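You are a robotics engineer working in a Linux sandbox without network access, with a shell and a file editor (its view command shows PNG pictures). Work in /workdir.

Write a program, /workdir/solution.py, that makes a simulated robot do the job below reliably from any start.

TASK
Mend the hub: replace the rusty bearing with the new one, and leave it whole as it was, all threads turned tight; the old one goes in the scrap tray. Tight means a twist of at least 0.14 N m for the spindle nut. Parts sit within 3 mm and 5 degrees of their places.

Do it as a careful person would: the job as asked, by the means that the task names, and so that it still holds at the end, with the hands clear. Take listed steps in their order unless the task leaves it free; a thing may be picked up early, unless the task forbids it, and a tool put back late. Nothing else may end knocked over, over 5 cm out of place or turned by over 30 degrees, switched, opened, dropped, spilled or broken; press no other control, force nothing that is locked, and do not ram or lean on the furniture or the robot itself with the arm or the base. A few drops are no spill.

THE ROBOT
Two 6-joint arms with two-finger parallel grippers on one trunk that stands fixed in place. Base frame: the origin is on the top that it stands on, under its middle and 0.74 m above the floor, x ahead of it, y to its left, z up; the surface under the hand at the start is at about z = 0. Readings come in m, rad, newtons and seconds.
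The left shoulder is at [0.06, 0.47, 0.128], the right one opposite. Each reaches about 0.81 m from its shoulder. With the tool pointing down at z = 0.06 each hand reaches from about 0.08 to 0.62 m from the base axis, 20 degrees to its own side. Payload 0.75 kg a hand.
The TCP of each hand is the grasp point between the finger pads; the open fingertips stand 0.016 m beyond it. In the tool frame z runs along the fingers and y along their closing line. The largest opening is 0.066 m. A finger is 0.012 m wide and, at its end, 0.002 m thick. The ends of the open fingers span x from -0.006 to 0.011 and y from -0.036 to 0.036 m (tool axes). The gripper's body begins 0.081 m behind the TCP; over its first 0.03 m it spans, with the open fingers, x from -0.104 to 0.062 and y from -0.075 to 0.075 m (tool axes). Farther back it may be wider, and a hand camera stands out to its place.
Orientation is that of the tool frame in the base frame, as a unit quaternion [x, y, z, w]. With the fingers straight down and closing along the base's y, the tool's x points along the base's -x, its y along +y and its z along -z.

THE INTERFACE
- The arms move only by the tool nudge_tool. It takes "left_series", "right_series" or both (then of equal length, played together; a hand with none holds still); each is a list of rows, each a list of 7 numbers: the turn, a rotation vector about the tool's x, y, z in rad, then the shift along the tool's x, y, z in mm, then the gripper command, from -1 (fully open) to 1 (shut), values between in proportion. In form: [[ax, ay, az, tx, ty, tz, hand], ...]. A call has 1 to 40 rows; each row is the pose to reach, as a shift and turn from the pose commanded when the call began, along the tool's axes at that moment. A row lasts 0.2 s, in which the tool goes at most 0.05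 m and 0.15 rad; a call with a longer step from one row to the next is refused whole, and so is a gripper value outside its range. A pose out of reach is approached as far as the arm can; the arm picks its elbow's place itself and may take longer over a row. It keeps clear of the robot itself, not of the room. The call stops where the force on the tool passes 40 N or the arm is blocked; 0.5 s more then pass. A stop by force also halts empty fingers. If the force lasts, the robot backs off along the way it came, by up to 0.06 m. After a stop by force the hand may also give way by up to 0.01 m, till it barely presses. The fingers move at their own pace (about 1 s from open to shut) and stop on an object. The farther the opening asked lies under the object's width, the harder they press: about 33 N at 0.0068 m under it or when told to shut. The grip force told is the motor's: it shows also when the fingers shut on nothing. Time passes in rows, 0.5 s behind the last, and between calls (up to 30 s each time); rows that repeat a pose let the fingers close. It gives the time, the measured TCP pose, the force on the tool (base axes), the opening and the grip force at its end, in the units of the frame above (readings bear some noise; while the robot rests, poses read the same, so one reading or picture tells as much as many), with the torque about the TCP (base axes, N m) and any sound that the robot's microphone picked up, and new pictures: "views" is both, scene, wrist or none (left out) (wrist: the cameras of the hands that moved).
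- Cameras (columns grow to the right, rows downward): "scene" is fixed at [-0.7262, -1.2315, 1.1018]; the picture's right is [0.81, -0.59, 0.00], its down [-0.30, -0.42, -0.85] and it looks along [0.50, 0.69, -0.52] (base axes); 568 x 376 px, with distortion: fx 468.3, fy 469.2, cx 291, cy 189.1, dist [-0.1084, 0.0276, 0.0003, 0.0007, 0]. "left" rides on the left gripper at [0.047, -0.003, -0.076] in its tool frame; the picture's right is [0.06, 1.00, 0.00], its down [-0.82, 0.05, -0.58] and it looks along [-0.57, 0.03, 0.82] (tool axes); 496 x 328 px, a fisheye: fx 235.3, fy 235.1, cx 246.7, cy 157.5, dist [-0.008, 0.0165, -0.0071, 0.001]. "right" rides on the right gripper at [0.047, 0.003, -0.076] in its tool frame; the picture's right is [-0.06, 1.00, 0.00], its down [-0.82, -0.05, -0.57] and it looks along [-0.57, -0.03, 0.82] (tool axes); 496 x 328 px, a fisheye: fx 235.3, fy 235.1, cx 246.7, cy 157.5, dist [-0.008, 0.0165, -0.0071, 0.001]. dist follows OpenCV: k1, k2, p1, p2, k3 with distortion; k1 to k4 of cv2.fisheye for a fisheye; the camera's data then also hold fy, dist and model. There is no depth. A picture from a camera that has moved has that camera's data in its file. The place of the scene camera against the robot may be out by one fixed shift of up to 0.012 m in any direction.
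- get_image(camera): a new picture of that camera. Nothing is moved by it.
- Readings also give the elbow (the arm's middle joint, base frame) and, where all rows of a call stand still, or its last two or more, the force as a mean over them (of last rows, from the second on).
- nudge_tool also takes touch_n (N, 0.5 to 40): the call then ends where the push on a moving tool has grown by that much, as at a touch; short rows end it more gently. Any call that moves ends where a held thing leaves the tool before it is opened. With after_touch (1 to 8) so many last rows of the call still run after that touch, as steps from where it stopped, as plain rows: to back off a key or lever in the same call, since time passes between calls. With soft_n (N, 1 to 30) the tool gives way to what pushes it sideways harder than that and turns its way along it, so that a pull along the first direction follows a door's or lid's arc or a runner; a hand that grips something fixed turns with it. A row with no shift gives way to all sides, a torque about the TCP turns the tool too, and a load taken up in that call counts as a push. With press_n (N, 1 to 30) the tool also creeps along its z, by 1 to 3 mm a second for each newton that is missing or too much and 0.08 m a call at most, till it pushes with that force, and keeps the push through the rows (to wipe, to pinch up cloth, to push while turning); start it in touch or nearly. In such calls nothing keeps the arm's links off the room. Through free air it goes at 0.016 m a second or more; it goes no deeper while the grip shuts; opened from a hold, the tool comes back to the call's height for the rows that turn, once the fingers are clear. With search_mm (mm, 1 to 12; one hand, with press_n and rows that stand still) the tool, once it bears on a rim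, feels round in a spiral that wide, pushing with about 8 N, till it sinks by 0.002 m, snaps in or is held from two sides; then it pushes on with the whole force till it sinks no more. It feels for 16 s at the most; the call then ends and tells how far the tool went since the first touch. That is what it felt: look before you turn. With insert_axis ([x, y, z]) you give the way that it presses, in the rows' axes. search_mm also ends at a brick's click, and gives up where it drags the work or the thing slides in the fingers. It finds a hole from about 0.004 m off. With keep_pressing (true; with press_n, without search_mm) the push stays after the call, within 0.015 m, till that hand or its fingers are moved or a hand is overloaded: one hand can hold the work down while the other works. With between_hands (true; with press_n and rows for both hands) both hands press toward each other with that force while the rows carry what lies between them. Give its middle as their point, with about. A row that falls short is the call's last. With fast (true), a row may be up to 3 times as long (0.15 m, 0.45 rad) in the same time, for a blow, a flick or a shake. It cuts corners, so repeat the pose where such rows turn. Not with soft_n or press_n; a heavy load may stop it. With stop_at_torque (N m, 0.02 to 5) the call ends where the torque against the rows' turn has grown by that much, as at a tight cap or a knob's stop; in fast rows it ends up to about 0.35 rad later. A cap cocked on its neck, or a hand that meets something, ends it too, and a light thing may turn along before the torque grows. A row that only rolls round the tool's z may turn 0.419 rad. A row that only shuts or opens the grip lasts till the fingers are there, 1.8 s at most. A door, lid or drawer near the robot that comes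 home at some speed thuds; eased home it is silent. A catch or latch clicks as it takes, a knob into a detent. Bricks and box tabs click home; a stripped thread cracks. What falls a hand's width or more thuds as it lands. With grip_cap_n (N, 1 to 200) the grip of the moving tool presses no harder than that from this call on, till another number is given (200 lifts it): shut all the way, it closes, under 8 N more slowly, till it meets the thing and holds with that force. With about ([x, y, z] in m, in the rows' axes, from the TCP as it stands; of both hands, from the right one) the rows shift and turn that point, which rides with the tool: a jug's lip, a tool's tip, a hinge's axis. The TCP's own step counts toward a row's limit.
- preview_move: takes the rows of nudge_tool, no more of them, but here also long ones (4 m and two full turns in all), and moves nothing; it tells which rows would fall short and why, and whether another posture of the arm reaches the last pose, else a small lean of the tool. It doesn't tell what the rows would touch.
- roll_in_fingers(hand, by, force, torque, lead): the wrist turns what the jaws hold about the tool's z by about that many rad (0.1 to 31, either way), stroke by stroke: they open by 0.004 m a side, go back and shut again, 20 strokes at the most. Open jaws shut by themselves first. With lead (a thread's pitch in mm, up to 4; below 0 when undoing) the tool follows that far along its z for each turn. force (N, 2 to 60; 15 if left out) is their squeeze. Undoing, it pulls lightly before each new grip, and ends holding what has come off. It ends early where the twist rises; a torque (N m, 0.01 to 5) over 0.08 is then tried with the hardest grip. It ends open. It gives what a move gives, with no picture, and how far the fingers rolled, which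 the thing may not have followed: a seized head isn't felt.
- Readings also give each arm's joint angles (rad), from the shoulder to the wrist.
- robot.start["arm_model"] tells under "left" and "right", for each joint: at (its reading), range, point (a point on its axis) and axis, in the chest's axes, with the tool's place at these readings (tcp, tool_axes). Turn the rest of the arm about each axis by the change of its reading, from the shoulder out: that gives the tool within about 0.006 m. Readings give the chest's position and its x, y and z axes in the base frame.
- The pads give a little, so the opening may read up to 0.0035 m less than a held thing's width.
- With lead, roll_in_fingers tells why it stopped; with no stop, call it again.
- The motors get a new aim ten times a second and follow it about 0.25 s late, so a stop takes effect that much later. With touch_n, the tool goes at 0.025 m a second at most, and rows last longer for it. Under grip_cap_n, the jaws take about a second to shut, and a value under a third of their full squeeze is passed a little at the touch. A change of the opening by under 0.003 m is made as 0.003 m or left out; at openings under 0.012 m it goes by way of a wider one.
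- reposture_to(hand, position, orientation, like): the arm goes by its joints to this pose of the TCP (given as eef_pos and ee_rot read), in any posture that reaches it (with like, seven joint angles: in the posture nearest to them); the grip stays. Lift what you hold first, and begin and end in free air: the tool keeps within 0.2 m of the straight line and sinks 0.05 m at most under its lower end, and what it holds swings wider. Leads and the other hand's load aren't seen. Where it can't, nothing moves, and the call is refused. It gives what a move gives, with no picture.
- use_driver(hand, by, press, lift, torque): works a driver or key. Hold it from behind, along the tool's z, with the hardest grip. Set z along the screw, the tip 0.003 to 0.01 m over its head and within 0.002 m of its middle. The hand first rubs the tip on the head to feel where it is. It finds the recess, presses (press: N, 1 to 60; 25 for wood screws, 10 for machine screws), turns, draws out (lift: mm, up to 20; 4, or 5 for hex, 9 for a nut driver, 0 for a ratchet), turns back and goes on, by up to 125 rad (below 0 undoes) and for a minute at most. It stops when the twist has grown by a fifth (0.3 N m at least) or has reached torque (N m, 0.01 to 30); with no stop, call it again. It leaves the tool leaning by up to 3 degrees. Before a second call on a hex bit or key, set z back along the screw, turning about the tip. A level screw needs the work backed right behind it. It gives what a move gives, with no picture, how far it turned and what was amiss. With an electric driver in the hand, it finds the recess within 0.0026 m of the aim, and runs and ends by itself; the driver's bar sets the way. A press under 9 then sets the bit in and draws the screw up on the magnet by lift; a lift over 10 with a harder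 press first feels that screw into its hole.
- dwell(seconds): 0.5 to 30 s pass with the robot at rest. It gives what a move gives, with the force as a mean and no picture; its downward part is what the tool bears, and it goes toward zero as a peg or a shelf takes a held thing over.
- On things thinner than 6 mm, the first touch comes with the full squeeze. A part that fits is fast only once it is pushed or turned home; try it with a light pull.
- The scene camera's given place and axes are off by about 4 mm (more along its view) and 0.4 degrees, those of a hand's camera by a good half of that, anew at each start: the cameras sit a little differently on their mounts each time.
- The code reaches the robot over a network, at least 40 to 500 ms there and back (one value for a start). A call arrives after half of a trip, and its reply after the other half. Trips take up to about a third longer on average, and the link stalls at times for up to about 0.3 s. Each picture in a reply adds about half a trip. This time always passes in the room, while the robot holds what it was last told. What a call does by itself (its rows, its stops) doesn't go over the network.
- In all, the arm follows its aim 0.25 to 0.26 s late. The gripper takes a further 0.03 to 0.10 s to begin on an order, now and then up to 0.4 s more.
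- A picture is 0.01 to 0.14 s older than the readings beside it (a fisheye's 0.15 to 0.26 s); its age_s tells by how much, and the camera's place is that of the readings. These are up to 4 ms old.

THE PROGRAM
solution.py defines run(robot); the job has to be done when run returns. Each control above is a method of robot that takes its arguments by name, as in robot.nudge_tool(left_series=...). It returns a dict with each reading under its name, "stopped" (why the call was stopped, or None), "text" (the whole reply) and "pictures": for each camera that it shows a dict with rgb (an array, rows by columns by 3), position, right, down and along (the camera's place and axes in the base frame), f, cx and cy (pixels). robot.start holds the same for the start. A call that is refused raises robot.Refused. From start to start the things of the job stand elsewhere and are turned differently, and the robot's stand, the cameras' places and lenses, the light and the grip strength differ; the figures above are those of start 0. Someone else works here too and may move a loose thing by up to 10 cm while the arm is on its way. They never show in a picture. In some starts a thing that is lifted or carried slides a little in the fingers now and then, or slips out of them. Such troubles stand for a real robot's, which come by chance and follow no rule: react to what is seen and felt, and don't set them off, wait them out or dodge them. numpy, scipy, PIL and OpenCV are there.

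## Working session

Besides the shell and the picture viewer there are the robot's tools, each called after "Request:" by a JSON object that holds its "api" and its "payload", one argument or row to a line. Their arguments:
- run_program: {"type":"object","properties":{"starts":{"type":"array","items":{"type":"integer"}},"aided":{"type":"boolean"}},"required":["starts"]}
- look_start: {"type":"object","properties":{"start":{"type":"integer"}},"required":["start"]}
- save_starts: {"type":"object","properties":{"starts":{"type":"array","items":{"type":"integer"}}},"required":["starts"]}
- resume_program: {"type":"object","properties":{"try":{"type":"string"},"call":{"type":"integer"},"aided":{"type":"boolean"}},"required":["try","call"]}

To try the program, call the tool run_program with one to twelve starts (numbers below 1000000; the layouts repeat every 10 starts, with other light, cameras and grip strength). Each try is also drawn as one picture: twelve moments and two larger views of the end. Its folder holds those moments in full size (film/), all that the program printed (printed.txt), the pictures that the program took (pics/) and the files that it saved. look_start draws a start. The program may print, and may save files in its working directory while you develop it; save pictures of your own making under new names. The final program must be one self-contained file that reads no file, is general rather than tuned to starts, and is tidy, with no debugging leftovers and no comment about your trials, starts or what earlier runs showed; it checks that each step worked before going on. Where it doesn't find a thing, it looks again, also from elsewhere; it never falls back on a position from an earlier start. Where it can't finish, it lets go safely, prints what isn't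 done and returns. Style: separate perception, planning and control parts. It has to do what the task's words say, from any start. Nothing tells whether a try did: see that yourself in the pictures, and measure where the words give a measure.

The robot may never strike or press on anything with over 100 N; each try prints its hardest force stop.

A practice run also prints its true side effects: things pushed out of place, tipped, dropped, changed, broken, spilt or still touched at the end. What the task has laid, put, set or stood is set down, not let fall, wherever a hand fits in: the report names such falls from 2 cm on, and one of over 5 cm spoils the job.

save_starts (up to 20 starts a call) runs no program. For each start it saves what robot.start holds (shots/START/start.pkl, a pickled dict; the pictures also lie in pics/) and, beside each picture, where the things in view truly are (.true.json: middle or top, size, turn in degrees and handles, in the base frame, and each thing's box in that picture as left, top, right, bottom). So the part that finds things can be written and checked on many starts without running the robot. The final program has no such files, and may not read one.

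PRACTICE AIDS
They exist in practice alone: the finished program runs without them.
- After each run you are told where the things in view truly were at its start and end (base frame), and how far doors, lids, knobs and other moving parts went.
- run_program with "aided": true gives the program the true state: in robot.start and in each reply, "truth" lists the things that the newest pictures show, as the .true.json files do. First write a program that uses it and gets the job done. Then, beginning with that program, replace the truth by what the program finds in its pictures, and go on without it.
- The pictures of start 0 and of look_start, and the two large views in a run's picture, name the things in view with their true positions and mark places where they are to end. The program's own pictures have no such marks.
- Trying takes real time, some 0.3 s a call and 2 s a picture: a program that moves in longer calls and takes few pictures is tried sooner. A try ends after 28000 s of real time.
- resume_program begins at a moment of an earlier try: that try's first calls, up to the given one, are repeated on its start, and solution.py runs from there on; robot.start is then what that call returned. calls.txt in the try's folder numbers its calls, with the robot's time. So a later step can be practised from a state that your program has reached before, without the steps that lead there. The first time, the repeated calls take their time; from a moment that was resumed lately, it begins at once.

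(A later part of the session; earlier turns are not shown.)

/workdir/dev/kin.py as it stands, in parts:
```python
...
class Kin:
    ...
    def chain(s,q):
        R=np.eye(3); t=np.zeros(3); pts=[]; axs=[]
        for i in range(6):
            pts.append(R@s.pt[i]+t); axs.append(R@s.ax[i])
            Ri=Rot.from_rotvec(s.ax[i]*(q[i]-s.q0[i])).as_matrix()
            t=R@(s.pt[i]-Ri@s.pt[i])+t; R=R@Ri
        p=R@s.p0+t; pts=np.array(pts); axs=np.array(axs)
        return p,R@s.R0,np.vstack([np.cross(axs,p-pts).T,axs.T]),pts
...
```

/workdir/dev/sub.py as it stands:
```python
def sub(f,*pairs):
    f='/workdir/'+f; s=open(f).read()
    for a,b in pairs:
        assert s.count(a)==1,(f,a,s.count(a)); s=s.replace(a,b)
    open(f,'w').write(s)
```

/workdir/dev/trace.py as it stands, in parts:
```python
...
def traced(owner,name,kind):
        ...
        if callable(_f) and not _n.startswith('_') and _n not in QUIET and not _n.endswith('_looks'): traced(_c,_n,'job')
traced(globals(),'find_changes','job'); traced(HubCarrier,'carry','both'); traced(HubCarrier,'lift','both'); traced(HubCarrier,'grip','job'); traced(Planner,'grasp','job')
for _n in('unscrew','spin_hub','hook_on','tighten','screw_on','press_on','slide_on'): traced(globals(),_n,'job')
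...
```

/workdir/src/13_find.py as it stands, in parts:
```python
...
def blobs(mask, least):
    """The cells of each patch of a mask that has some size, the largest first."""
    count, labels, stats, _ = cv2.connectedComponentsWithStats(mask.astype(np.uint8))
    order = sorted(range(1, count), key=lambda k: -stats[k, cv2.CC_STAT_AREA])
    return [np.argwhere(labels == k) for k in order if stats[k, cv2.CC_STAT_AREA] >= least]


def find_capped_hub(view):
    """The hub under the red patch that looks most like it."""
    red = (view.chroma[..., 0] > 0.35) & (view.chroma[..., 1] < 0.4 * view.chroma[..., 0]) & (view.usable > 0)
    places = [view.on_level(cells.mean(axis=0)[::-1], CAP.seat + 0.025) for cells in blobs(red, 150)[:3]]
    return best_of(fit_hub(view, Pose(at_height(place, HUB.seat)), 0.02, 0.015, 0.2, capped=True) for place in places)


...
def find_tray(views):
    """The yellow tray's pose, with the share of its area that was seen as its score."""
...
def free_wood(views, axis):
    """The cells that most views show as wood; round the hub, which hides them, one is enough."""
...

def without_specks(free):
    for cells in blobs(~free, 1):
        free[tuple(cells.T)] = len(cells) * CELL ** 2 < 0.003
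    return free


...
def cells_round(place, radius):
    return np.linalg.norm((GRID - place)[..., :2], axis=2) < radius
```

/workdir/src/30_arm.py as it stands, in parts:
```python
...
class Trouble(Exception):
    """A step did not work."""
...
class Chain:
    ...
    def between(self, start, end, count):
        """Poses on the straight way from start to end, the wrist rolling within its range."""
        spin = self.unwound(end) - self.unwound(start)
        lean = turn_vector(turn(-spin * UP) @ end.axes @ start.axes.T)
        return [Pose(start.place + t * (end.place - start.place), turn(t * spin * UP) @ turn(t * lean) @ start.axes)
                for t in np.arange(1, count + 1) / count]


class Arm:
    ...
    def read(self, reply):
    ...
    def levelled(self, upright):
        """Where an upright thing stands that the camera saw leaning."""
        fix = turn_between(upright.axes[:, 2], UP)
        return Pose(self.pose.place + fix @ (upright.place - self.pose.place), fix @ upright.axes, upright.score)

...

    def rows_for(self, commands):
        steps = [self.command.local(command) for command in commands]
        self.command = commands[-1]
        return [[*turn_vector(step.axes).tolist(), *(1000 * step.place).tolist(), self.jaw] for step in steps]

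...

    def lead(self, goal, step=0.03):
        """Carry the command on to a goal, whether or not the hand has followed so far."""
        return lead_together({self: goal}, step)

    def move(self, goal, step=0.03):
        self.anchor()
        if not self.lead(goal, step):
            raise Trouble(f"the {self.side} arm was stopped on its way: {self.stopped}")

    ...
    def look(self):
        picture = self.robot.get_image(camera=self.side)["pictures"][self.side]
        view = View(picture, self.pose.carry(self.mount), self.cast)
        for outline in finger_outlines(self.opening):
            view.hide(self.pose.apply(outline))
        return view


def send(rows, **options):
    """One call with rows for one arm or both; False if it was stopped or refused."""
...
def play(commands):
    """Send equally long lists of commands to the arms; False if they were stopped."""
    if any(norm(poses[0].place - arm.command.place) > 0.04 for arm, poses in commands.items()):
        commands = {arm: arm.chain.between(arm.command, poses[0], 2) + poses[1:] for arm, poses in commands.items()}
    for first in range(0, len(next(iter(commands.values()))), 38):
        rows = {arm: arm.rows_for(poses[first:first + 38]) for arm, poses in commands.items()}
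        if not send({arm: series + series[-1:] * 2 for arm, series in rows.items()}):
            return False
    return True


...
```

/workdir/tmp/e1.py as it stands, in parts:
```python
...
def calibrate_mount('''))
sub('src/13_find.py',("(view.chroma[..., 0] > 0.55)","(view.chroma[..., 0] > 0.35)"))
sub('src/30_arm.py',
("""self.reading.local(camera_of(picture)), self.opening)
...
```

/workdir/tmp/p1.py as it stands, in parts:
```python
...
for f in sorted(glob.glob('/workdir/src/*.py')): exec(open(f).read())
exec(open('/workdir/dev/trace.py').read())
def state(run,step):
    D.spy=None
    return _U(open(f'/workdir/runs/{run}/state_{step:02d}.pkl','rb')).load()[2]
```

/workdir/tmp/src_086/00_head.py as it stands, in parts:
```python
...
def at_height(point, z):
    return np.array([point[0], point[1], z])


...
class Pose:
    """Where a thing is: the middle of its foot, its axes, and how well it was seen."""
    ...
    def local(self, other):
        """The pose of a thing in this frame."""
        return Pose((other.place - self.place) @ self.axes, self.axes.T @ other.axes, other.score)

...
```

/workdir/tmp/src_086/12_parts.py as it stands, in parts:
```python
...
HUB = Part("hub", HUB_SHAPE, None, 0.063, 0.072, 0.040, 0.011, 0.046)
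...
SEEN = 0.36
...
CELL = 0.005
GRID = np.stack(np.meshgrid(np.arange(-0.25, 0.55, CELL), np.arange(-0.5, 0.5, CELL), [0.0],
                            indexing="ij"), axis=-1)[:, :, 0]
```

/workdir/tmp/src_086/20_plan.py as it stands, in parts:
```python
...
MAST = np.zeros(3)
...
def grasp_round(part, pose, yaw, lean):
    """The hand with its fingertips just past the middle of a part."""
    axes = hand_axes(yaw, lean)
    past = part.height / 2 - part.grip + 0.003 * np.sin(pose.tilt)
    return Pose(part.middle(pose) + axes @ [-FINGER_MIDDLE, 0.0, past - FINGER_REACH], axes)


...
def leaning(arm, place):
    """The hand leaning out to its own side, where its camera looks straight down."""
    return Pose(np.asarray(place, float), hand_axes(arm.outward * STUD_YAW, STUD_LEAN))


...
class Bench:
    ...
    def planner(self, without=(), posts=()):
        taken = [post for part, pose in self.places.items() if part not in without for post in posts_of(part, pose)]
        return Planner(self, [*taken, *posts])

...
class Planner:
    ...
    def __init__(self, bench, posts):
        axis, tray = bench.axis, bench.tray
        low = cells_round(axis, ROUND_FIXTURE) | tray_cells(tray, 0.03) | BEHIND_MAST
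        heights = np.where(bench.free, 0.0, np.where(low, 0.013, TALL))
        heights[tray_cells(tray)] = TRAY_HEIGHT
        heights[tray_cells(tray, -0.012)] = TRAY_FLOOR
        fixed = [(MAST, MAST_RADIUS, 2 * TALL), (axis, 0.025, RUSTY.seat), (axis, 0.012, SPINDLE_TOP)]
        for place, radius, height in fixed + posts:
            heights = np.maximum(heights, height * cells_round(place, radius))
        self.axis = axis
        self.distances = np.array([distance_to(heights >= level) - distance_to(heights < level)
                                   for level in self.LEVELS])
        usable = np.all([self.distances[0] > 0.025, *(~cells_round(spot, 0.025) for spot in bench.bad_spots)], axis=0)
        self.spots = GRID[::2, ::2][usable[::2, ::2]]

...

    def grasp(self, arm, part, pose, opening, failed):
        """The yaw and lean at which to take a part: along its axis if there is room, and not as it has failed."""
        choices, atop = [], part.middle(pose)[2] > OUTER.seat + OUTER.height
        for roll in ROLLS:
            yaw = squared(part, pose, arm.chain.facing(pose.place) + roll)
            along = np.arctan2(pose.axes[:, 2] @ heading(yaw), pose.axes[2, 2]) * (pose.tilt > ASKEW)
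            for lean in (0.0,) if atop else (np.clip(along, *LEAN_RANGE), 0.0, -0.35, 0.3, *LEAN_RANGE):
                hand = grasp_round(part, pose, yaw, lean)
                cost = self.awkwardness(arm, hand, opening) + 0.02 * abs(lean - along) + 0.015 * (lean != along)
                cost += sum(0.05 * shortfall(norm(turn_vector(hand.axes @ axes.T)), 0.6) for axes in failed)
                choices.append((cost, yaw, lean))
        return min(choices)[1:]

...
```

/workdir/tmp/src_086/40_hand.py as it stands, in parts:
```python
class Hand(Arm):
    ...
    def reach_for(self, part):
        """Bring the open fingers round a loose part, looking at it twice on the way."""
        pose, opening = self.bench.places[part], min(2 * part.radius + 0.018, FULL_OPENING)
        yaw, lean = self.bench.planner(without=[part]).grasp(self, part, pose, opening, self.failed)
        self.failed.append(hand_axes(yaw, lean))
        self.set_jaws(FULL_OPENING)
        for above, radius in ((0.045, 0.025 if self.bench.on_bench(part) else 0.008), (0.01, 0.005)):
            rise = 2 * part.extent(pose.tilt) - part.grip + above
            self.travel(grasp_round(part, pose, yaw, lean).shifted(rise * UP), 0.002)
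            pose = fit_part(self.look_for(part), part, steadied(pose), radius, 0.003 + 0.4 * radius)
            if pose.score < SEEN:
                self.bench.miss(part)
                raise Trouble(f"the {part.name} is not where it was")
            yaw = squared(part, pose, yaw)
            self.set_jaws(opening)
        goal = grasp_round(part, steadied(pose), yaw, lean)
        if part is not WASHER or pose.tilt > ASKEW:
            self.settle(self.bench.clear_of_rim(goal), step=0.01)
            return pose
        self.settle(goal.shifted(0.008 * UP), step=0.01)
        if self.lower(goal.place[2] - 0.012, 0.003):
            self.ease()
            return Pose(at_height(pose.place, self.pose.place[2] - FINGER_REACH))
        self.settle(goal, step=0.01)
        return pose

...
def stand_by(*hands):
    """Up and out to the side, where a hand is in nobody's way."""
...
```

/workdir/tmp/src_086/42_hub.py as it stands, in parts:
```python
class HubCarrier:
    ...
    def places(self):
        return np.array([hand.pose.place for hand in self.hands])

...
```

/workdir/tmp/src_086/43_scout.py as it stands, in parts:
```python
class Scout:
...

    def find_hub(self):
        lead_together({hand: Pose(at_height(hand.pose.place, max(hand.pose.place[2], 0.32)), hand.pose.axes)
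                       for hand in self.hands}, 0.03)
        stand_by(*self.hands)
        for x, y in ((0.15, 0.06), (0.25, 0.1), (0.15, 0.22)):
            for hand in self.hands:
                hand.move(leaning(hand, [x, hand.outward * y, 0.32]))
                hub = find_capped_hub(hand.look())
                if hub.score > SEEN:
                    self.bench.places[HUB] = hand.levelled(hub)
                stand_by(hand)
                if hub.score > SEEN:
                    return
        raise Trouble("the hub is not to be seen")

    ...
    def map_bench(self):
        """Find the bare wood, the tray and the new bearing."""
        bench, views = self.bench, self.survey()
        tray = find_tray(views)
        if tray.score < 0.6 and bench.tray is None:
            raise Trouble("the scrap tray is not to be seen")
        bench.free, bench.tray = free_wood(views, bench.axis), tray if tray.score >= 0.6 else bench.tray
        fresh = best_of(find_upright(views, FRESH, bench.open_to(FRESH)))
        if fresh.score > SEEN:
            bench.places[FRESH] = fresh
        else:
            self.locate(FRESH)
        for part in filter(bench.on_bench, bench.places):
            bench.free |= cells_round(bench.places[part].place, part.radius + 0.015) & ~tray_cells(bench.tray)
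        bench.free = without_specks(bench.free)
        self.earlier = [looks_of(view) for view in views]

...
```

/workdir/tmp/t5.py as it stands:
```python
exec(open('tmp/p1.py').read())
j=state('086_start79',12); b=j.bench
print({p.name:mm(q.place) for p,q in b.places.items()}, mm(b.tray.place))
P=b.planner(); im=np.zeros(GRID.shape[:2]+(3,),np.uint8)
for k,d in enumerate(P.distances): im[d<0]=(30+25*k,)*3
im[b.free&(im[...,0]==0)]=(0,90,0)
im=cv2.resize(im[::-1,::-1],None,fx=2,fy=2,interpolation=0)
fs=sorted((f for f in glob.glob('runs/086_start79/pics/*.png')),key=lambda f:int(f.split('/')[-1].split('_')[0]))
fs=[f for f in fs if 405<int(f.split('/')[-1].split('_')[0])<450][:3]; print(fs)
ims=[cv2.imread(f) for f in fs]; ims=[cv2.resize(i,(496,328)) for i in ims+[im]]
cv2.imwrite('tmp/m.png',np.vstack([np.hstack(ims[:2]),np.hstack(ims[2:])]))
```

```bash
cd /workdir && cat > tmp/e2.py <<'E'
import sys; sys.path.insert(0,'dev')
from sub import sub
sub('src/13_find.py',
('''def without_specks(free):
    for cells in blobs(~free, 1):
        free[tuple(cells.T)] = len(cells) * CELL ** 2 < 0.003''','''def without_specks(free, area=0.003):
    for cells in blobs(~free, 1):
        free[tuple(cells.T)] = len(cells) * CELL ** 2 < area'''))
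sub('src/20_plan.py',
('''        heights = np.where(bench.free, 0.0,''','''        low |= without_specks(bench.free | low, 0.006) & ~cells_round(MAST, 0.1)
        heights = np.where(bench.free, 0.0,'''),
('''    def grasp(self, arm, part, pose, opening, failed):
        """The yaw and lean at which to take a part: along its axis if there is room, and not as it has failed."""
        choices, atop = [], ''','''    def grasps(self, arm, part, pose, opening, failed):
        """The yaws and leans at which to take a part, the best first: along its axis, roomy, and not as has failed."""
        costs, atop = {}, '''),
('''                choices.append((cost, yaw, lean))
        return min(choices)[1:]''','''                costs[round(yaw, 3), round(lean, 3)] = cost
        return sorted(costs, key=costs.get)'''))
sub('src/30_arm.py',
('''    def lead(self, goal, step=0.03):''','''    def reaches(self, goal):
        """Whether the hand gets down to a goal without the arm meeting the robot itself."""
        way = self.chain.between(self.pose, Pose(at_height(goal.place, 0.2), goal.axes), 4)
        reply = self.robot.preview_move(**{self.side + "_series": self.rows_to([*way, goal])})
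        return "fall short" not in reply["text"]

    def lead(self, goal, step=0.03):'''),
('''    def rows_for(self, commands):
        steps = [self.command.local(command) for command in commands]
        self.command = commands[-1]
''','''    def rows_to(self, commands):
        steps = [self.command.local(command) for command in commands]
'''),
('''        rows = {arm: arm.rows_for(poses[first:first + 38]) for arm, poses in commands.items()}
        if not send({arm: series + series[-1:] * 2 for arm, series in rows.items()}):
''','''        rows = {}
        for arm, poses in commands.items():
            batch = poses[first:first + 38]
            rows[arm], arm.command = arm.rows_to(batch + batch[-1:] * 2), batch[-1]
        if not send(rows):
'''))
sub('src/40_hand.py',
('''        yaw, lean = self.bench.planner(without=[part]).grasp(self, part, pose, opening, self.failed)
''','''        grasps = self.bench.planner(without=[part]).grasps(self, part, pose, opening, self.failed)
        yaw, lean = next((way for way in grasps[:20] if self.reaches(grasp_round(part, pose, *way))), grasps[0])
'''))
sub('src/43_scout.py',
('''        for x, y in ((0.15, 0.06), (0.25, 0.1), (0.15, 0.22)):
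            for hand in self.hands:
                hand.move(leaning(hand, [x, hand.outward * y, 0.32]))
                hub = find_capped_hub(hand.look())
                if hub.score > SEEN:
                    self.bench.places[HUB] = hand.levelled(hub)
                stand_by(hand)
                if hub.score > SEEN:
                    return
''','''        for hand, view in self.overviews():
            hub = find_capped_hub(view)
            if hub.score > SEEN:
                self.bench.places[HUB] = hand.levelled(hub)
                return stand_by(hand)
'''),
('''    def find_hub(self):''','''    def overviews(self):
        """Views of the bench from one high place after another, each with the hand that is there."""
        for (x, y), hand in product(((0.15, 0.06), (0.25, 0.1), (0.15, 0.22)), self.hands):
            hand.move(leaning(hand, [x, hand.outward * y, 0.32]))
            yield hand, hand.look()
            stand_by(hand)

    def find_hub(self):'''),
('''        if tray.score < 0.6 and bench.tray is None:
            raise Trouble("the scrap tray is not to be seen")
        bench.free, bench.tray = free_wood(views, bench.axis), tray if tray.score >= 0.6 else bench.tray
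''','''        if tray.score < 0.6:
            tray = find_tray([view for _, view in self.overviews()])
        if tray.score >= 0.6:
            bench.tray = tray
        if bench.tray is None:
            raise Trouble("the scrap tray is not to be seen")
        bench.free = free_wood(views, bench.axis)
'''))
sub('dev/trace.py',("traced(Planner,'grasp','job')","traced(Planner,'grasps','job'); traced(Arm,'reaches','job')"),("QUIET={","QUIET={'overviews',"))
E
python3 tmp/e2.py; grep -n "rows_for\|\.grasp(" src/*.py dev/trace.py dev/sab.py; python3 dev/build.py dev; python3 tmp/t5.py >/dev/null; cat > tmp/t8.py <<'E'
exec(open('tmp/p1.py').read())
ims=[]
for r,s in (('086_start79',12),('083_start63',11),('083_start72',16),('086_start73',16)):
    b=state(r,s).bench
    P=b.planner(); im=np.zeros(GRID.shape[:2]+(3,),np.uint8)
    for k,d in enumerate(P.distances): im[d<0]=(30+25*k,)*3
    im[b.free&(im[...,0]==0)]=(0,90,0)
    ims.append(cv2.resize(im[::-1,::-1],None,fx=2,fy=2,interpolation=0))
cv2.imwrite('tmp/m.png',np.vstack([np.hstack(ims[:2]),np.hstack(ims[2:])]))
E
python3 tmp/t8.py
```

```text
built 2437 lines
undefined [] unused [] [] long []
```

View /workdir/tmp/m.png

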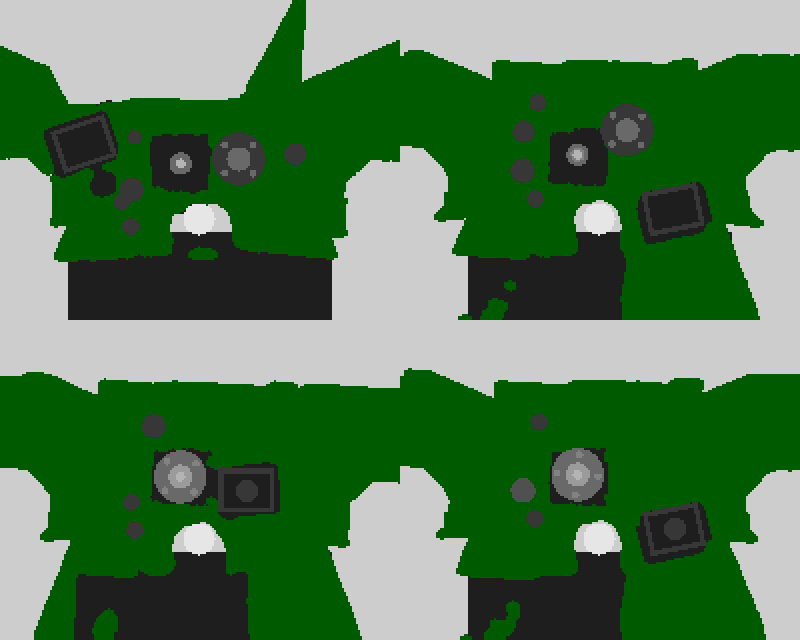

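Request:
{"api": "run_program", "payload": {
  "starts": [80,83,84,85,86,87,88,89,90,91,92,93],
  "aided": true
}}

```text
start 80: the program ran to its end; ended at 1588 s after 854 calls; force stops 0; side effects: none; picture: runs/090_start80/film.png
truly, at the start (base frame, m): new bearing middle [0.151, -0.19, 0.008], turned 143.0 degrees; four-stud hub middle [0.14, 0.05, 0.076], turned -90.0 degrees; red grease cap middle [0.14, 0.05, 0.125], turned -90.0 degrees; scrap tray top [0.054, 0.26, 0.004], turned -103.0 degrees; hub leaflet middle [0.447, 0.123, 0.133], turned -99.0 degrees; scrap tray middle [0.054, 0.26, 0.014], turned -103.0 degrees
truly, at the end (base frame, m): four-stud hub middle [0.141, 0.05, 0.076], turned -90.0 degrees; red grease cap middle [0.141, 0.05, 0.125], turned -100.0 degrees; rusty bearing middle [0.053, 0.258, 0.012], turned -104.0 degrees; scrap tray top [0.053, 0.261, 0.004], turned -103.0 degrees; scrap tray middle [0.053, 0.261, 0.014], turned -103.0 degrees; hub leaflet middle [0.447, 0.123, 0.133], turned -99.0 degrees
155 Mishap: the left arm was stopped on its way: stopped in row 5 (left hand): the held thing left the tool; the commanded pose is now the measured one.
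570 Mishap: the outer bearing is not in its place.
=== finished 854

start 83: the program ran to its end; ended at 1385 s after 755 calls; force stops 0; side effects: none; picture: runs/090_start83/film.png
truly, at the start (base frame, m): new bearing middle [0.212, 0.185, 0.008], turned 31.0 degrees; four-stud hub middle [0.16, 0.05, 0.076], turned 90.0 degrees; red grease cap middle [0.16, 0.05, 0.125], turned 90.0 degrees; scrap tray top [0.024, -0.187, 0.004], turned 101.0 degrees; scrap tray middle [0.024, -0.187, 0.014], turned 101.0 degrees
truly, at the end (base frame, m): four-stud hub middle [0.16, 0.05, 0.076], turned 89.0 degrees; red grease cap middle [0.16, 0.05, 0.125], turned 102.0 degrees; rusty bearing middle [0.03, -0.195, 0.012], turned 92.0 degrees; scrap tray top [0.024, -0.187, 0.004], turned 101.0 degrees; scrap tray middle [0.024, -0.187, 0.014], turned 101.0 degrees
354 Mishap: the new bearing is not where it was.
=== finished 755

start 84: the program ran to its end; ended at 1360 s after 720 calls; force stops 0; side effects: none; picture: runs/090_start84/film.png
truly, at the start (base frame, m): new bearing middle [0.132, -0.12, 0.008], turned 32.0 degrees; four-stud hub middle [0.14, 0.05, 0.076], turned -90.0 degrees; red grease cap middle [0.14, 0.05, 0.125], turned -90.0 degrees; hub leaflet middle [0.388, 0.146, 0.133], turned -81.0 degrees
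truly, at the end (base frame, m): four-stud hub middle [0.14, 0.051, 0.076], turned -89.0 degrees; red grease cap middle [0.14, 0.051, 0.125], turned 5.0 degrees; rusty bearing middle [0.086, 0.246, 0.012], turned -94.0 degrees; scrap tray middle [0.085, 0.246, 0.014], turned -79.0 degrees; hub leaflet middle [0.388, 0.146, 0.133], turned -81.0 degrees
=== finished 720

start 85: the program ran to its end; ended at 1367 s after 728 calls; force stops 0; side effects: none; picture: runs/090_start85/film.png
truly, at the start (base frame, m): new bearing middle [0.183, -0.159, 0.008], turned 12.0 degrees; four-stud hub middle [0.14, 0.05, 0.076], turned -90.0 degrees; red grease cap middle [0.14, 0.05, 0.125], turned -90.0 degrees; scrap tray top [0.086, 0.222, 0.004], turned -100.0 degrees; hub leaflet middle [0.417, 0.171, 0.133], turned -105.0 degrees; scrap tray middle [0.086, 0.222, 0.014], turned -100.0 degrees
truly, at the end (base frame, m): four-stud hub middle [0.141, 0.05, 0.076], turned -90.0 degrees; red grease cap middle [0.141, 0.05, 0.125], turned -81.0 degrees; rusty bearing middle [0.085, 0.228, 0.012], turned -131.0 degrees; scrap tray top [0.084, 0.223, 0.004], turned -100.0 degrees; scrap tray middle [0.084, 0.223, 0.014], turned -100.0 degrees; hub leaflet middle [0.417, 0.171, 0.133], turned -105.0 degrees
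=== finished 728

start 86: the program ran to its end; ended at 1517 s after 812 calls; force stops 0; side effects: none; picture: runs/090_start86/film.png
truly, at the start (base frame, m): new bearing middle [0.143, -0.106, 0.008], turned 159.0 degrees; four-stud hub middle [0.14, 0.05, 0.076], turned -90.0 degrees; red grease cap middle [0.14, 0.05, 0.125], turned -90.0 degrees; scrap tray top [0.069, 0.278, 0.004], turned -91.0 degrees; scrap tray middle [0.069, 0.278, 0.014], turned -91.0 degrees; hub leaflet middle [0.432, 0.073, 0.133], turned -101.0 degrees
truly, at the end (base frame, m): four-stud hub middle [0.14, 0.051, 0.076], turned -91.0 degrees; red grease cap middle [0.14, 0.051, 0.125], turned -89.0 degrees; rusty bearing middle [0.076, 0.278, 0.012], turned -100.0 degrees; scrap tray top [0.075, 0.278, 0.004], turned -91.0 degrees; scrap tray middle [0.075, 0.278, 0.014], turned -91.0 degrees; hub leaflet middle [0.432, 0.073, 0.133], turned -101.0 degrees
415 Mishap: the spacer is not where it was.
=== finished 812

start 87: the program ran to its end; ended at 1332 s after 749 calls; force stops 0; side effects: none; picture: runs/090_start87/film.png
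truly, at the start (base frame, m): new bearing middle [0.247, -0.062, 0.008], turned 151.0 degrees; four-stud hub middle [0.14, 0.05, 0.076], turned -90.0 degrees; red grease cap middle [0.14, 0.05, 0.125], turned -90.0 degrees; scrap tray top [0.178, 0.32, 0.004], turned -70.0 degrees; scrap tray middle [0.178, 0.32, 0.014], turned -70.0 degrees; hub leaflet middle [0.427, 0.148, 0.133], turned -85.0 degrees
truly, at the end (base frame, m): four-stud hub middle [0.141, 0.05, 0.076], turned -91.0 degrees; red grease cap middle [0.141, 0.05, 0.125], turned -85.0 degrees; rusty bearing middle [0.181, 0.325, 0.012], turned -69.0 degrees; scrap tray middle [0.181, 0.32, 0.014], turned -70.0 degrees; hub leaflet middle [0.427, 0.148, 0.133], turned -85.0 degrees
317 Mishap: the left arm was stopped on its way: stopped in row 8 (left hand): the held thing left the tool; the commanded pose is now the measured one.
=== finished 749

start 88: the program ran to its end; ended at 1662 s after 793 calls; force stops 0; side effects: none; picture: runs/090_start88/film.png
truly, at the start (base frame, m): new bearing middle [0.133, -0.157, 0.008], turned -139.0 degrees; four-stud hub middle [0.14, 0.05, 0.076], turned -90.0 degrees; red grease cap middle [0.14, 0.05, 0.125], turned -90.0 degrees; scrap tray top [0.139, 0.296, 0.004], turned -63.0 degrees; scrap tray middle [0.139, 0.296, 0.014], turned -63.0 degrees; hub leaflet middle [0.398, 0.047, 0.133], turned -101.0 degrees
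truly, at the end (base frame, m): four-stud hub middle [0.141, 0.05, 0.076], turned -91.0 degrees; red grease cap middle [0.141, 0.05, 0.125], turned -8.0 degrees; rusty bearing middle [0.143, 0.301, 0.012], turned -77.0 degrees; scrap tray top [0.139, 0.296, 0.004], turned -63.0 degrees; scrap tray middle [0.139, 0.296, 0.014], turned -63.0 degrees; hub leaflet middle [0.398, 0.047, 0.133], turned -101.0 degrees
=== finished 793

start 89: the program ran to its end; ended at 1336 s after 748 calls; force stops 0; side effects: none; picture: runs/090_start89/film.png
truly, at the start (base frame, m): new bearing middle [0.158, -0.238, 0.008], turned -88.0 degrees; four-stud hub middle [0.14, 0.05, 0.076], turned -90.0 degrees; red grease cap middle [0.14, 0.05, 0.125], turned -90.0 degrees; scrap tray top [0.193, 0.287, 0.004], turned -74.0 degrees; hub leaflet middle [0.393, 0.109, 0.133], turned -90.0 degrees; scrap tray middle [0.193, 0.287, 0.014], turned -74.0 degrees
truly, at the end (base frame, m): four-stud hub middle [0.141, 0.051, 0.076], turned -91.0 degrees; red grease cap middle [0.141, 0.051, 0.125], turned -87.0 degrees; rusty bearing middle [0.189, 0.292, 0.012], turned -84.0 degrees; scrap tray top [0.192, 0.287, 0.004], turned -74.0 degrees; scrap tray middle [0.192, 0.287, 0.014], turned -74.0 degrees; hub leaflet middle [0.393, 0.109, 0.133], turned -90.0 degrees
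=== finished 748

start 90: the program ran to its end; ended at 1463 s after 782 calls; force stops 0; side effects: none; picture: runs/090_start90/film.png
truly, at the start (base frame, m): new bearing middle [0.151, -0.19, 0.008], turned 143.0 degrees; four-stud hub middle [0.14, 0.05, 0.076], turned -90.0 degrees; red grease cap middle [0.14, 0.05, 0.125], turned -90.0 degrees; scrap tray top [0.054, 0.26, 0.004], turned -103.0 degrees; hub leaflet middle [0.447, 0.123, 0.133], turned -99.0 degrees; scrap tray middle [0.054, 0.26, 0.014], turned -103.0 degrees
truly, at the end (base frame, m): four-stud hub middle [0.14, 0.051, 0.076], turned -90.0 degrees; red grease cap middle [0.14, 0.051, 0.125], turned -94.0 degrees; rusty bearing middle [0.06, 0.255, 0.012], turned -104.0 degrees; scrap tray top [0.061, 0.259, 0.004], turned -103.0 degrees; scrap tray middle [0.061, 0.259, 0.014], turned -103.0 degrees; hub leaflet middle [0.447, 0.123, 0.133], turned -99.0 degrees
417 Mishap: the spacer is not where it was.
=== finished 782

start 91: the program ran to its end; ended at 1389 s after 807 calls; force stops 1, the hardest at 42 N; side effects: none; picture: runs/090_start91/film.png
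truly, at the start (base frame, m): new bearing middle [0.027, -0.176, 0.008], turned -72.0 degrees; four-stud hub middle [0.14, -0.05, 0.076], turned -90.0 degrees; red grease cap middle [0.14, -0.05, 0.125], turned -90.0 degrees; scrap tray top [0.164, 0.168, 0.004], turned -91.0 degrees; hub leaflet middle [0.416, 0.058, 0.133], turned -98.0 degrees
truly, at the end (base frame, m): four-stud hub middle [0.139, -0.05, 0.076], turned -90.0 degrees; small outer bearing middle [0.14, -0.05, 0.098], turned -94.0 degrees; spindle washer middle [0.14, -0.05, 0.108], turned -100.0 degrees; spindle nut middle [0.14, -0.05, 0.118], turned 78.0 degrees; red grease cap middle [0.139, -0.05, 0.125], turned -94.0 degrees; rusty bearing middle [0.17, 0.164, 0.012], turned -81.0 degrees; scrap tray top [0.163, 0.168, 0.004], turned -91.0 degrees; scrap tray middle [0.163, 0.168, 0.014], turned -91.0 degrees; hub leaflet middle [0.416, 0.058, 0.133], turned -98.0 degrees
732 Mishap: the cap does not snap in.
=== finished 807

start 92: the program ran to its end; ended at 1656 s after 820 calls; force stops 0; side effects: none; picture: runs/090_start92/film.png
truly, at the start (base frame, m): new bearing middle [0.181, 0.196, 0.008], turned 2.0 degrees; four-stud hub middle [0.16, 0.05, 0.076], turned 90.0 degrees; red grease cap middle [0.16, 0.05, 0.125], turned 90.0 degrees; scrap tray top [0.132, -0.114, 0.004], turned 97.0 degrees; scrap tray middle [0.132, -0.114, 0.014], turned 97.0 degrees
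truly, at the end (base frame, m): four-stud hub middle [0.161, 0.049, 0.076], turned 90.0 degrees; red grease cap middle [0.161, 0.049, 0.125], turned -94.0 degrees; rusty bearing middle [0.128, -0.118, 0.012], turned 111.0 degrees; scrap tray top [0.132, -0.114, 0.004], turned 97.0 degrees; scrap tray middle [0.132, -0.114, 0.014], turned 97.0 degrees
326 Mishap: the right arm was stopped on its way: stopped in row 12 (right hand): the held thing left the tool; the commanded pose is now the measured one.
396 Mishap: the new bearing is not where it was.
=== finished 820

start 93: the program ran to its end; ended at 1294 s after 737 calls; force stops 0; side effects: none; picture: runs/090_start93/film.png
truly, at the start (base frame, m): new bearing middle [0.212, 0.185, 0.008], turned 31.0 degrees; four-stud hub middle [0.16, 0.05, 0.076], turned 90.0 degrees; red grease cap middle [0.16, 0.05, 0.125], turned 90.0 degrees; scrap tray middle [0.024, -0.187, 0.014], turned 101.0 degrees
truly, at the end (base frame, m): four-stud hub middle [0.159, 0.051, 0.076], turned 89.0 degrees; red grease cap middle [0.159, 0.051, 0.125], turned 98.0 degrees; rusty bearing middle [0.027, -0.19, 0.012], turned 110.0 degrees; scrap tray top [0.024, -0.186, 0.004], turned 101.0 degrees; scrap tray middle [0.024, -0.186, 0.014], turned 101.0 degrees
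=== finished 737
```

```bash
cd /workdir; for s in 86 90 83 92; do echo == $s; grep -n "W \(bearing spacer\|new bearing\)\|Mishap" runs/090_start$s/trace.txt | cut -c1-140 | head -8; done; n=$(grep -n "Mishap" runs/090_start91/trace.txt | head -1 | cut -d: -f1); sed -n "$((n-42)),$((n+14))p" runs/090_start91/trace.txt | cut -c1-170
```

```text
== 86
39:  41      W new bearing [0.142, -0.108, 0.028] tilt 0 yaw 159.0 was [0.143, -0.106, 0.008] 159.0
56:  62    W new bearing [0.048, -0.171, 0.008] tilt 0 yaw 145.0 was [0.142, -0.108, 0.028] 159.0
309: 320      W bearing spacer [0.14, 0.051, 0.147] tilt 0 yaw -90.0 was [0.14, 0.05, 0.075] -90.0
336: 348      W bearing spacer [0.231, 0.243, 0.014] tilt 0 yaw -143.0 was [0.14, 0.051, 0.147] -90.0
381: 380       W new bearing [0.047, -0.173, 0.027] tilt 1 yaw 145.0 was [0.048, -0.171, 0.008] 145.0
388: 385      W new bearing [0.14, 0.05, 0.143] tilt 2 yaw -161.0 was [0.047, -0.173, 0.027] 145.0
409: 407     W new bearing [0.14, 0.05, 0.053] tilt 0 yaw -167.0 was [0.14, 0.05, 0.143] -161.0
423: 415      W bearing spacer [0.306, 0.232, 0.014] tilt 0 yaw -143.0 was [0.231, 0.243, 0.014] -143.0
== 90
276: 281      W bearing spacer [0.139, 0.05, 0.15] tilt 0 yaw -88.0 was [0.14, 0.05, 0.075] -90.0
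304: 310      W bearing spacer [0.262, 0.078, 0.014] tilt 0 yaw 152.0 was [0.139, 0.05, 0.15] -88.0
348: 344       W new bearing [0.151, -0.19, 0.026] tilt 0 yaw 144.0 was [0.151, -0.19, 0.008] 143.0
355: 349      W new bearing [0.138, 0.05, 0.141] tilt 1 yaw 171.0 was [0.151, -0.19, 0.026] 144.0
376: 374     W new bearing [0.14, 0.05, 0.053] tilt 0 yaw 169.0 was [0.138, 0.05, 0.141] 171.0
420: 399       W bearing spacer [0.261, 0.078, 0.031] tilt 0 yaw 152.0 was [0.262, 0.078, 0.014] 152.0
443: 417      W bearing spacer [0.268, 0.003, 0.014] tilt 0 yaw 171.0 was [0.261, 0.078, 0.031] 152.0
445: 417 Mishap: the spacer is not where it was.
== 83
292: 297      W bearing spacer [0.161, 0.05, 0.149] tilt 0 yaw 88.0 was [0.16, 0.05, 0.075] 90.0
320: 329      W bearing spacer [0.283, 0.068, 0.014] tilt 0 yaw 89.0 was [0.161, 0.05, 0.149] 88.0
356: 354      W new bearing [0.169, 0.155, 0.008] tilt 0 yaw 28.0 was [0.212, 0.185, 0.008] 31.0
358: 354 Mishap: the new bearing is not where it was.
394: 400       W new bearing [0.169, 0.157, 0.026] tilt 0 yaw 28.0 was [0.169, 0.155, 0.008] 28.0
401: 405      W new bearing [0.16, 0.049, 0.14] tilt 0 yaw 21.0 was [0.169, 0.157, 0.026] 28.0
421: 425     W new bearing [0.16, 0.05, 0.053] tilt 0 yaw 22.0 was [0.16, 0.049, 0.14] 21.0
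443: 440       W bearing spacer [0.282, 0.069, 0.033] tilt 0 yaw 89.0 was [0.283, 0.068, 0.014] 89.0
== 92
284: 296      W bearing spacer [0.158, 0.05, 0.149] tilt 0 yaw 91.0 was [0.16, 0.05, 0.075] 90.0
311: 326 Mishap: the right arm was stopped on its way: stopped in row 12 (right hand): the held thing left the tool; the commanded pose is n
316: 336     W bearing spacer [0.296, 0.193, 0.014] tilt 0 yaw 74.0 was [0.158, 0.05, 0.149] 91.0
376: 396      W new bearing [0.121, 0.242, 0.008] tilt 0 yaw 4.0 was [0.181, 0.196, 0.008] 2.0
378: 396 Mishap: the new bearing is not where it was.
414: 442       W new bearing [0.119, 0.242, 0.027] tilt 0 yaw 4.0 was [0.121, 0.242, 0.008] 4.0
421: 447      W new bearing [0.158, 0.05, 0.14] tilt 0 yaw 32.0 was [0.119, 0.242, 0.027] 4.0
442: 469     W new bearing [0.16, 0.05, 0.053] tilt 0 yaw 33.0 was [0.158, 0.05, 0.14] 32.0
 694      . settle n1  r [ -30.2 -165.9   99.4] off[0.2 1.2 2.7] F[1. 1. 5.] Tz-0.02 w0.0656
 695      ~ fit pic 695 P([ -28.1 -169.7    2.3] tilt 0.5 yaw 42 s0.73) d grease cap d[-4.1 -2.7  1.8] t0 y-48.0
 696      . settle n1  r [ -30.2 -167.8   63.5] off[-0.8 -0.1 -0.1] F[0. 2. 5.] Tz-0.04 w0.0656
 697      ~ fit pic 697 P([ -28.7 -169.7    2.3] tilt 0.5 yaw 42 s0.68) d grease cap d[-4.7 -2.7  1.8] t0 y-48.0
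 699      . settle n2  r [ -30.4 -167.3   29.2] off[-0.2  0.4 -0.3] F[-0.  3.  5.] Tz-0.08 w0.0656
 699     < reach_for P([ -28.7 -169.7    2.3] tilt 0.5 yaw 42 s0.68)
 700     . jaws n1  r [ -30.3 -167.5   28.8] off[-0.1  0.2 -0.7] F[-1.  0.  8.] Tz0.02 w0.0422
 700     > draw_up
 701      > gauge
 702       W red grease cap [-0.024, -0.168, 0.036] tilt 0 yaw -48.0 was [-0.024, -0.167, 0.018] -48.0
 702       ~ fit_held pic 702 P([ -27.9 -170.6   20.9] tilt 0.3 yaw 42 s0.64) d grease cap d[-3.9 -2.6  2.4] t0 y-48.0
 702   < fetch right
 702   > press_on
 702    > bring_over 0.13
 706     . settle n1  r [137.7 -48.7 158.6] off[0.7 1.4 1.9] F[-0. -0.  3.] Tz0.01 w0.0422
 706     > gauge
 707      W red grease cap [0.141, -0.048, 0.148] tilt 1 yaw -90.0 was [-0.024, -0.168, 0.036] -48.0
 707      ~ fit_held pic 707 P([137.4 -51.1 132.2] tilt 1.0 yaw 0 s0.67) d grease cap d[-3.6 -3.1  1.7] t1 y-90.0
 712     . settle n5  r [138.4 -49.9 157. ] off[1.2 0.3 0.2] F[1. 1. 5.] Tz0.00 w0.0422
 712    > slide_down 0.111 0.014
 713       .. r [138.5 -49.8 153.7] off[ 1.3  0.4 -0.1] F[1. 3. 5.] Tz-0.01 w0.0422
 714       .. r [138.2 -50.4 150.5] off[ 1.  -0.2 -0.3] F[1. 2. 4.] Tz0.04 w0.0422
 715       .. r [138.1 -49.9 147.8] off[ 0.9  0.3 -0. ] F[0. 2. 6.] Tz-0.01 w0.0422
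 716       .. r [138.3 -50.1 145.2] off[1.1 0.1 0.4] F[-0.  1.  5.] Tz0.00 w0.0422
 717       .. r [138.1 -50.  140.8] off[ 0.9  0.2 -1. ] F[0. 4. 5.] Tz0.02 w0.0422
 718       .. r [138.1 -49.7 139.9] off[0.9 0.5 1.1] F[ 1.  7. 14.] Tz-0.04 w0.0422
 718     . lower n6 True r [138.1 -49.7 139.9] off[0.9 0.5 1.1] F[ 1.  7. 14.] Tz-0.04 w0.0422
 719      .. r [138.  -49.6 139.9] off[0.8 0.6 3.1] F[ 1.  6. 16.] Tz-0.01 w0.0422
 720      .. r [137.8 -49.6 139.7] off[0.6 0.6 4.9] F[-0.  4. 18.] Tz-0.01 w0.0422
 721      .. r [137.6 -49.7 139.4] off[0.4 0.5 6.6] F[ 0.  4. 19.] Tz-0.02 w0.0422
 722      .. r [137.5 -49.9 138.9] off[0.3 0.3 8.1] F[-2.  3. 20.] Tz-0.04 w0.0422
 723      .. r [137.4 -50.1 137.9] off[0.2 0.1 9.1] F[-1.  1. 21.] Tz-0.01 w0.0422
 724      .. r [137.4 -50.1 137.9] off[ 0.2  0.1 11.1] F[-0. -1. 25.] Tz-0.06 w0.0422
 725      .. r [137.4 -50.1 137.8] off[ 0.2  0.1 13. ] F[-1. -1. 26.] Tz-0.03 w0.0422
 726      .. r [137.3 -50.3 137.7] off[ 0.1 -0.1 14.9] F[-1. -1. 28.] Tz-0.08 w0.0422
 727      .. r [137.3 -50.3 137.5] off[ 0.1 -0.1 16.7] F[-2. -5. 28.] Tz-0.03 w0.0422
 728      .. r [137.2 -50.3 137.4] off[-0.  -0.1 18.6] F[-3. -5. 32.] Tz-0.02 w0.0422
 729      .. r [137.  -50.2 137.3] off[-0.2 -0.  20.5] F[-1. -4. 35.] Tz-0.03 w0.0422
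 730      .. r [137.  -50.1 136.9] off[-0.2  0.1 22.1] F[-2. -4. 37.] Tz-0.08 w0.0422
 731      .. r [137.1 -50.  136.5] off[-0.1  0.2 23.7] F[-2. -6. 39.] Tz-0.05 w0.0422
 732    !! stopped in row 2 (right hand): the force on the tool passed its limit at 42 N (the readings are from after the stop); the commanded pose is now the measured on
 732      .. r [137.2 -50.  136.4] off[0. 0. 0.] F[ 0. -5. -0.] Tz0.03 w0.0422
 732 Mishap: the cap does not snap in.
 732  > recover cap
 734   > comes_free
 735      .. r [136.8 -50.6 137.8] off[-0.4 -0.6 -2.6] F[ 0.  1. -6.] Tz0.04 w0.0422
 736      .. r [136.9 -51.2 141. ] off[-0.3 -1.2 -3.4] F[-0. -1. -7.] Tz0.04 w0.0422
 736   < comes_free True
 736   > draw_up
 737      .. r [136.8 -50.6 144.8] off[-0.1  0.6 -0.2] F[-1. -1. -7.] Tz0.04 w0.0422
 738      .. r [137.  -50.2 149.7] off[0.1 1.  0.7] F[ 2.  2. -7.] Tz0.03 w0.0422
 739      .. r [136.9 -50.8 153.7] off[0.  0.4 0.7] F[-0. -0. -7.] Tz-0.01 w0.0422
 740    > gauge
 741     W red grease cap [0.14, -0.051, 0.151] tilt 7 yaw -88.0 was [0.141, -0.048, 0.148] -90.0
 741     ~ fit_held pic 741 P([136.8 -52.4 134.5] tilt 2.7 yaw 0 s0.55) d grease cap d[-3.2 -1.4  1. ] t7 y-88.0
 741   > park
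 741    > set_down [230.0, -200.0, 0.0]
```

```bash
cd /workdir && rm -rf tmp/src_090 && cp -r src tmp/src_090
```

```text
(no output)
```

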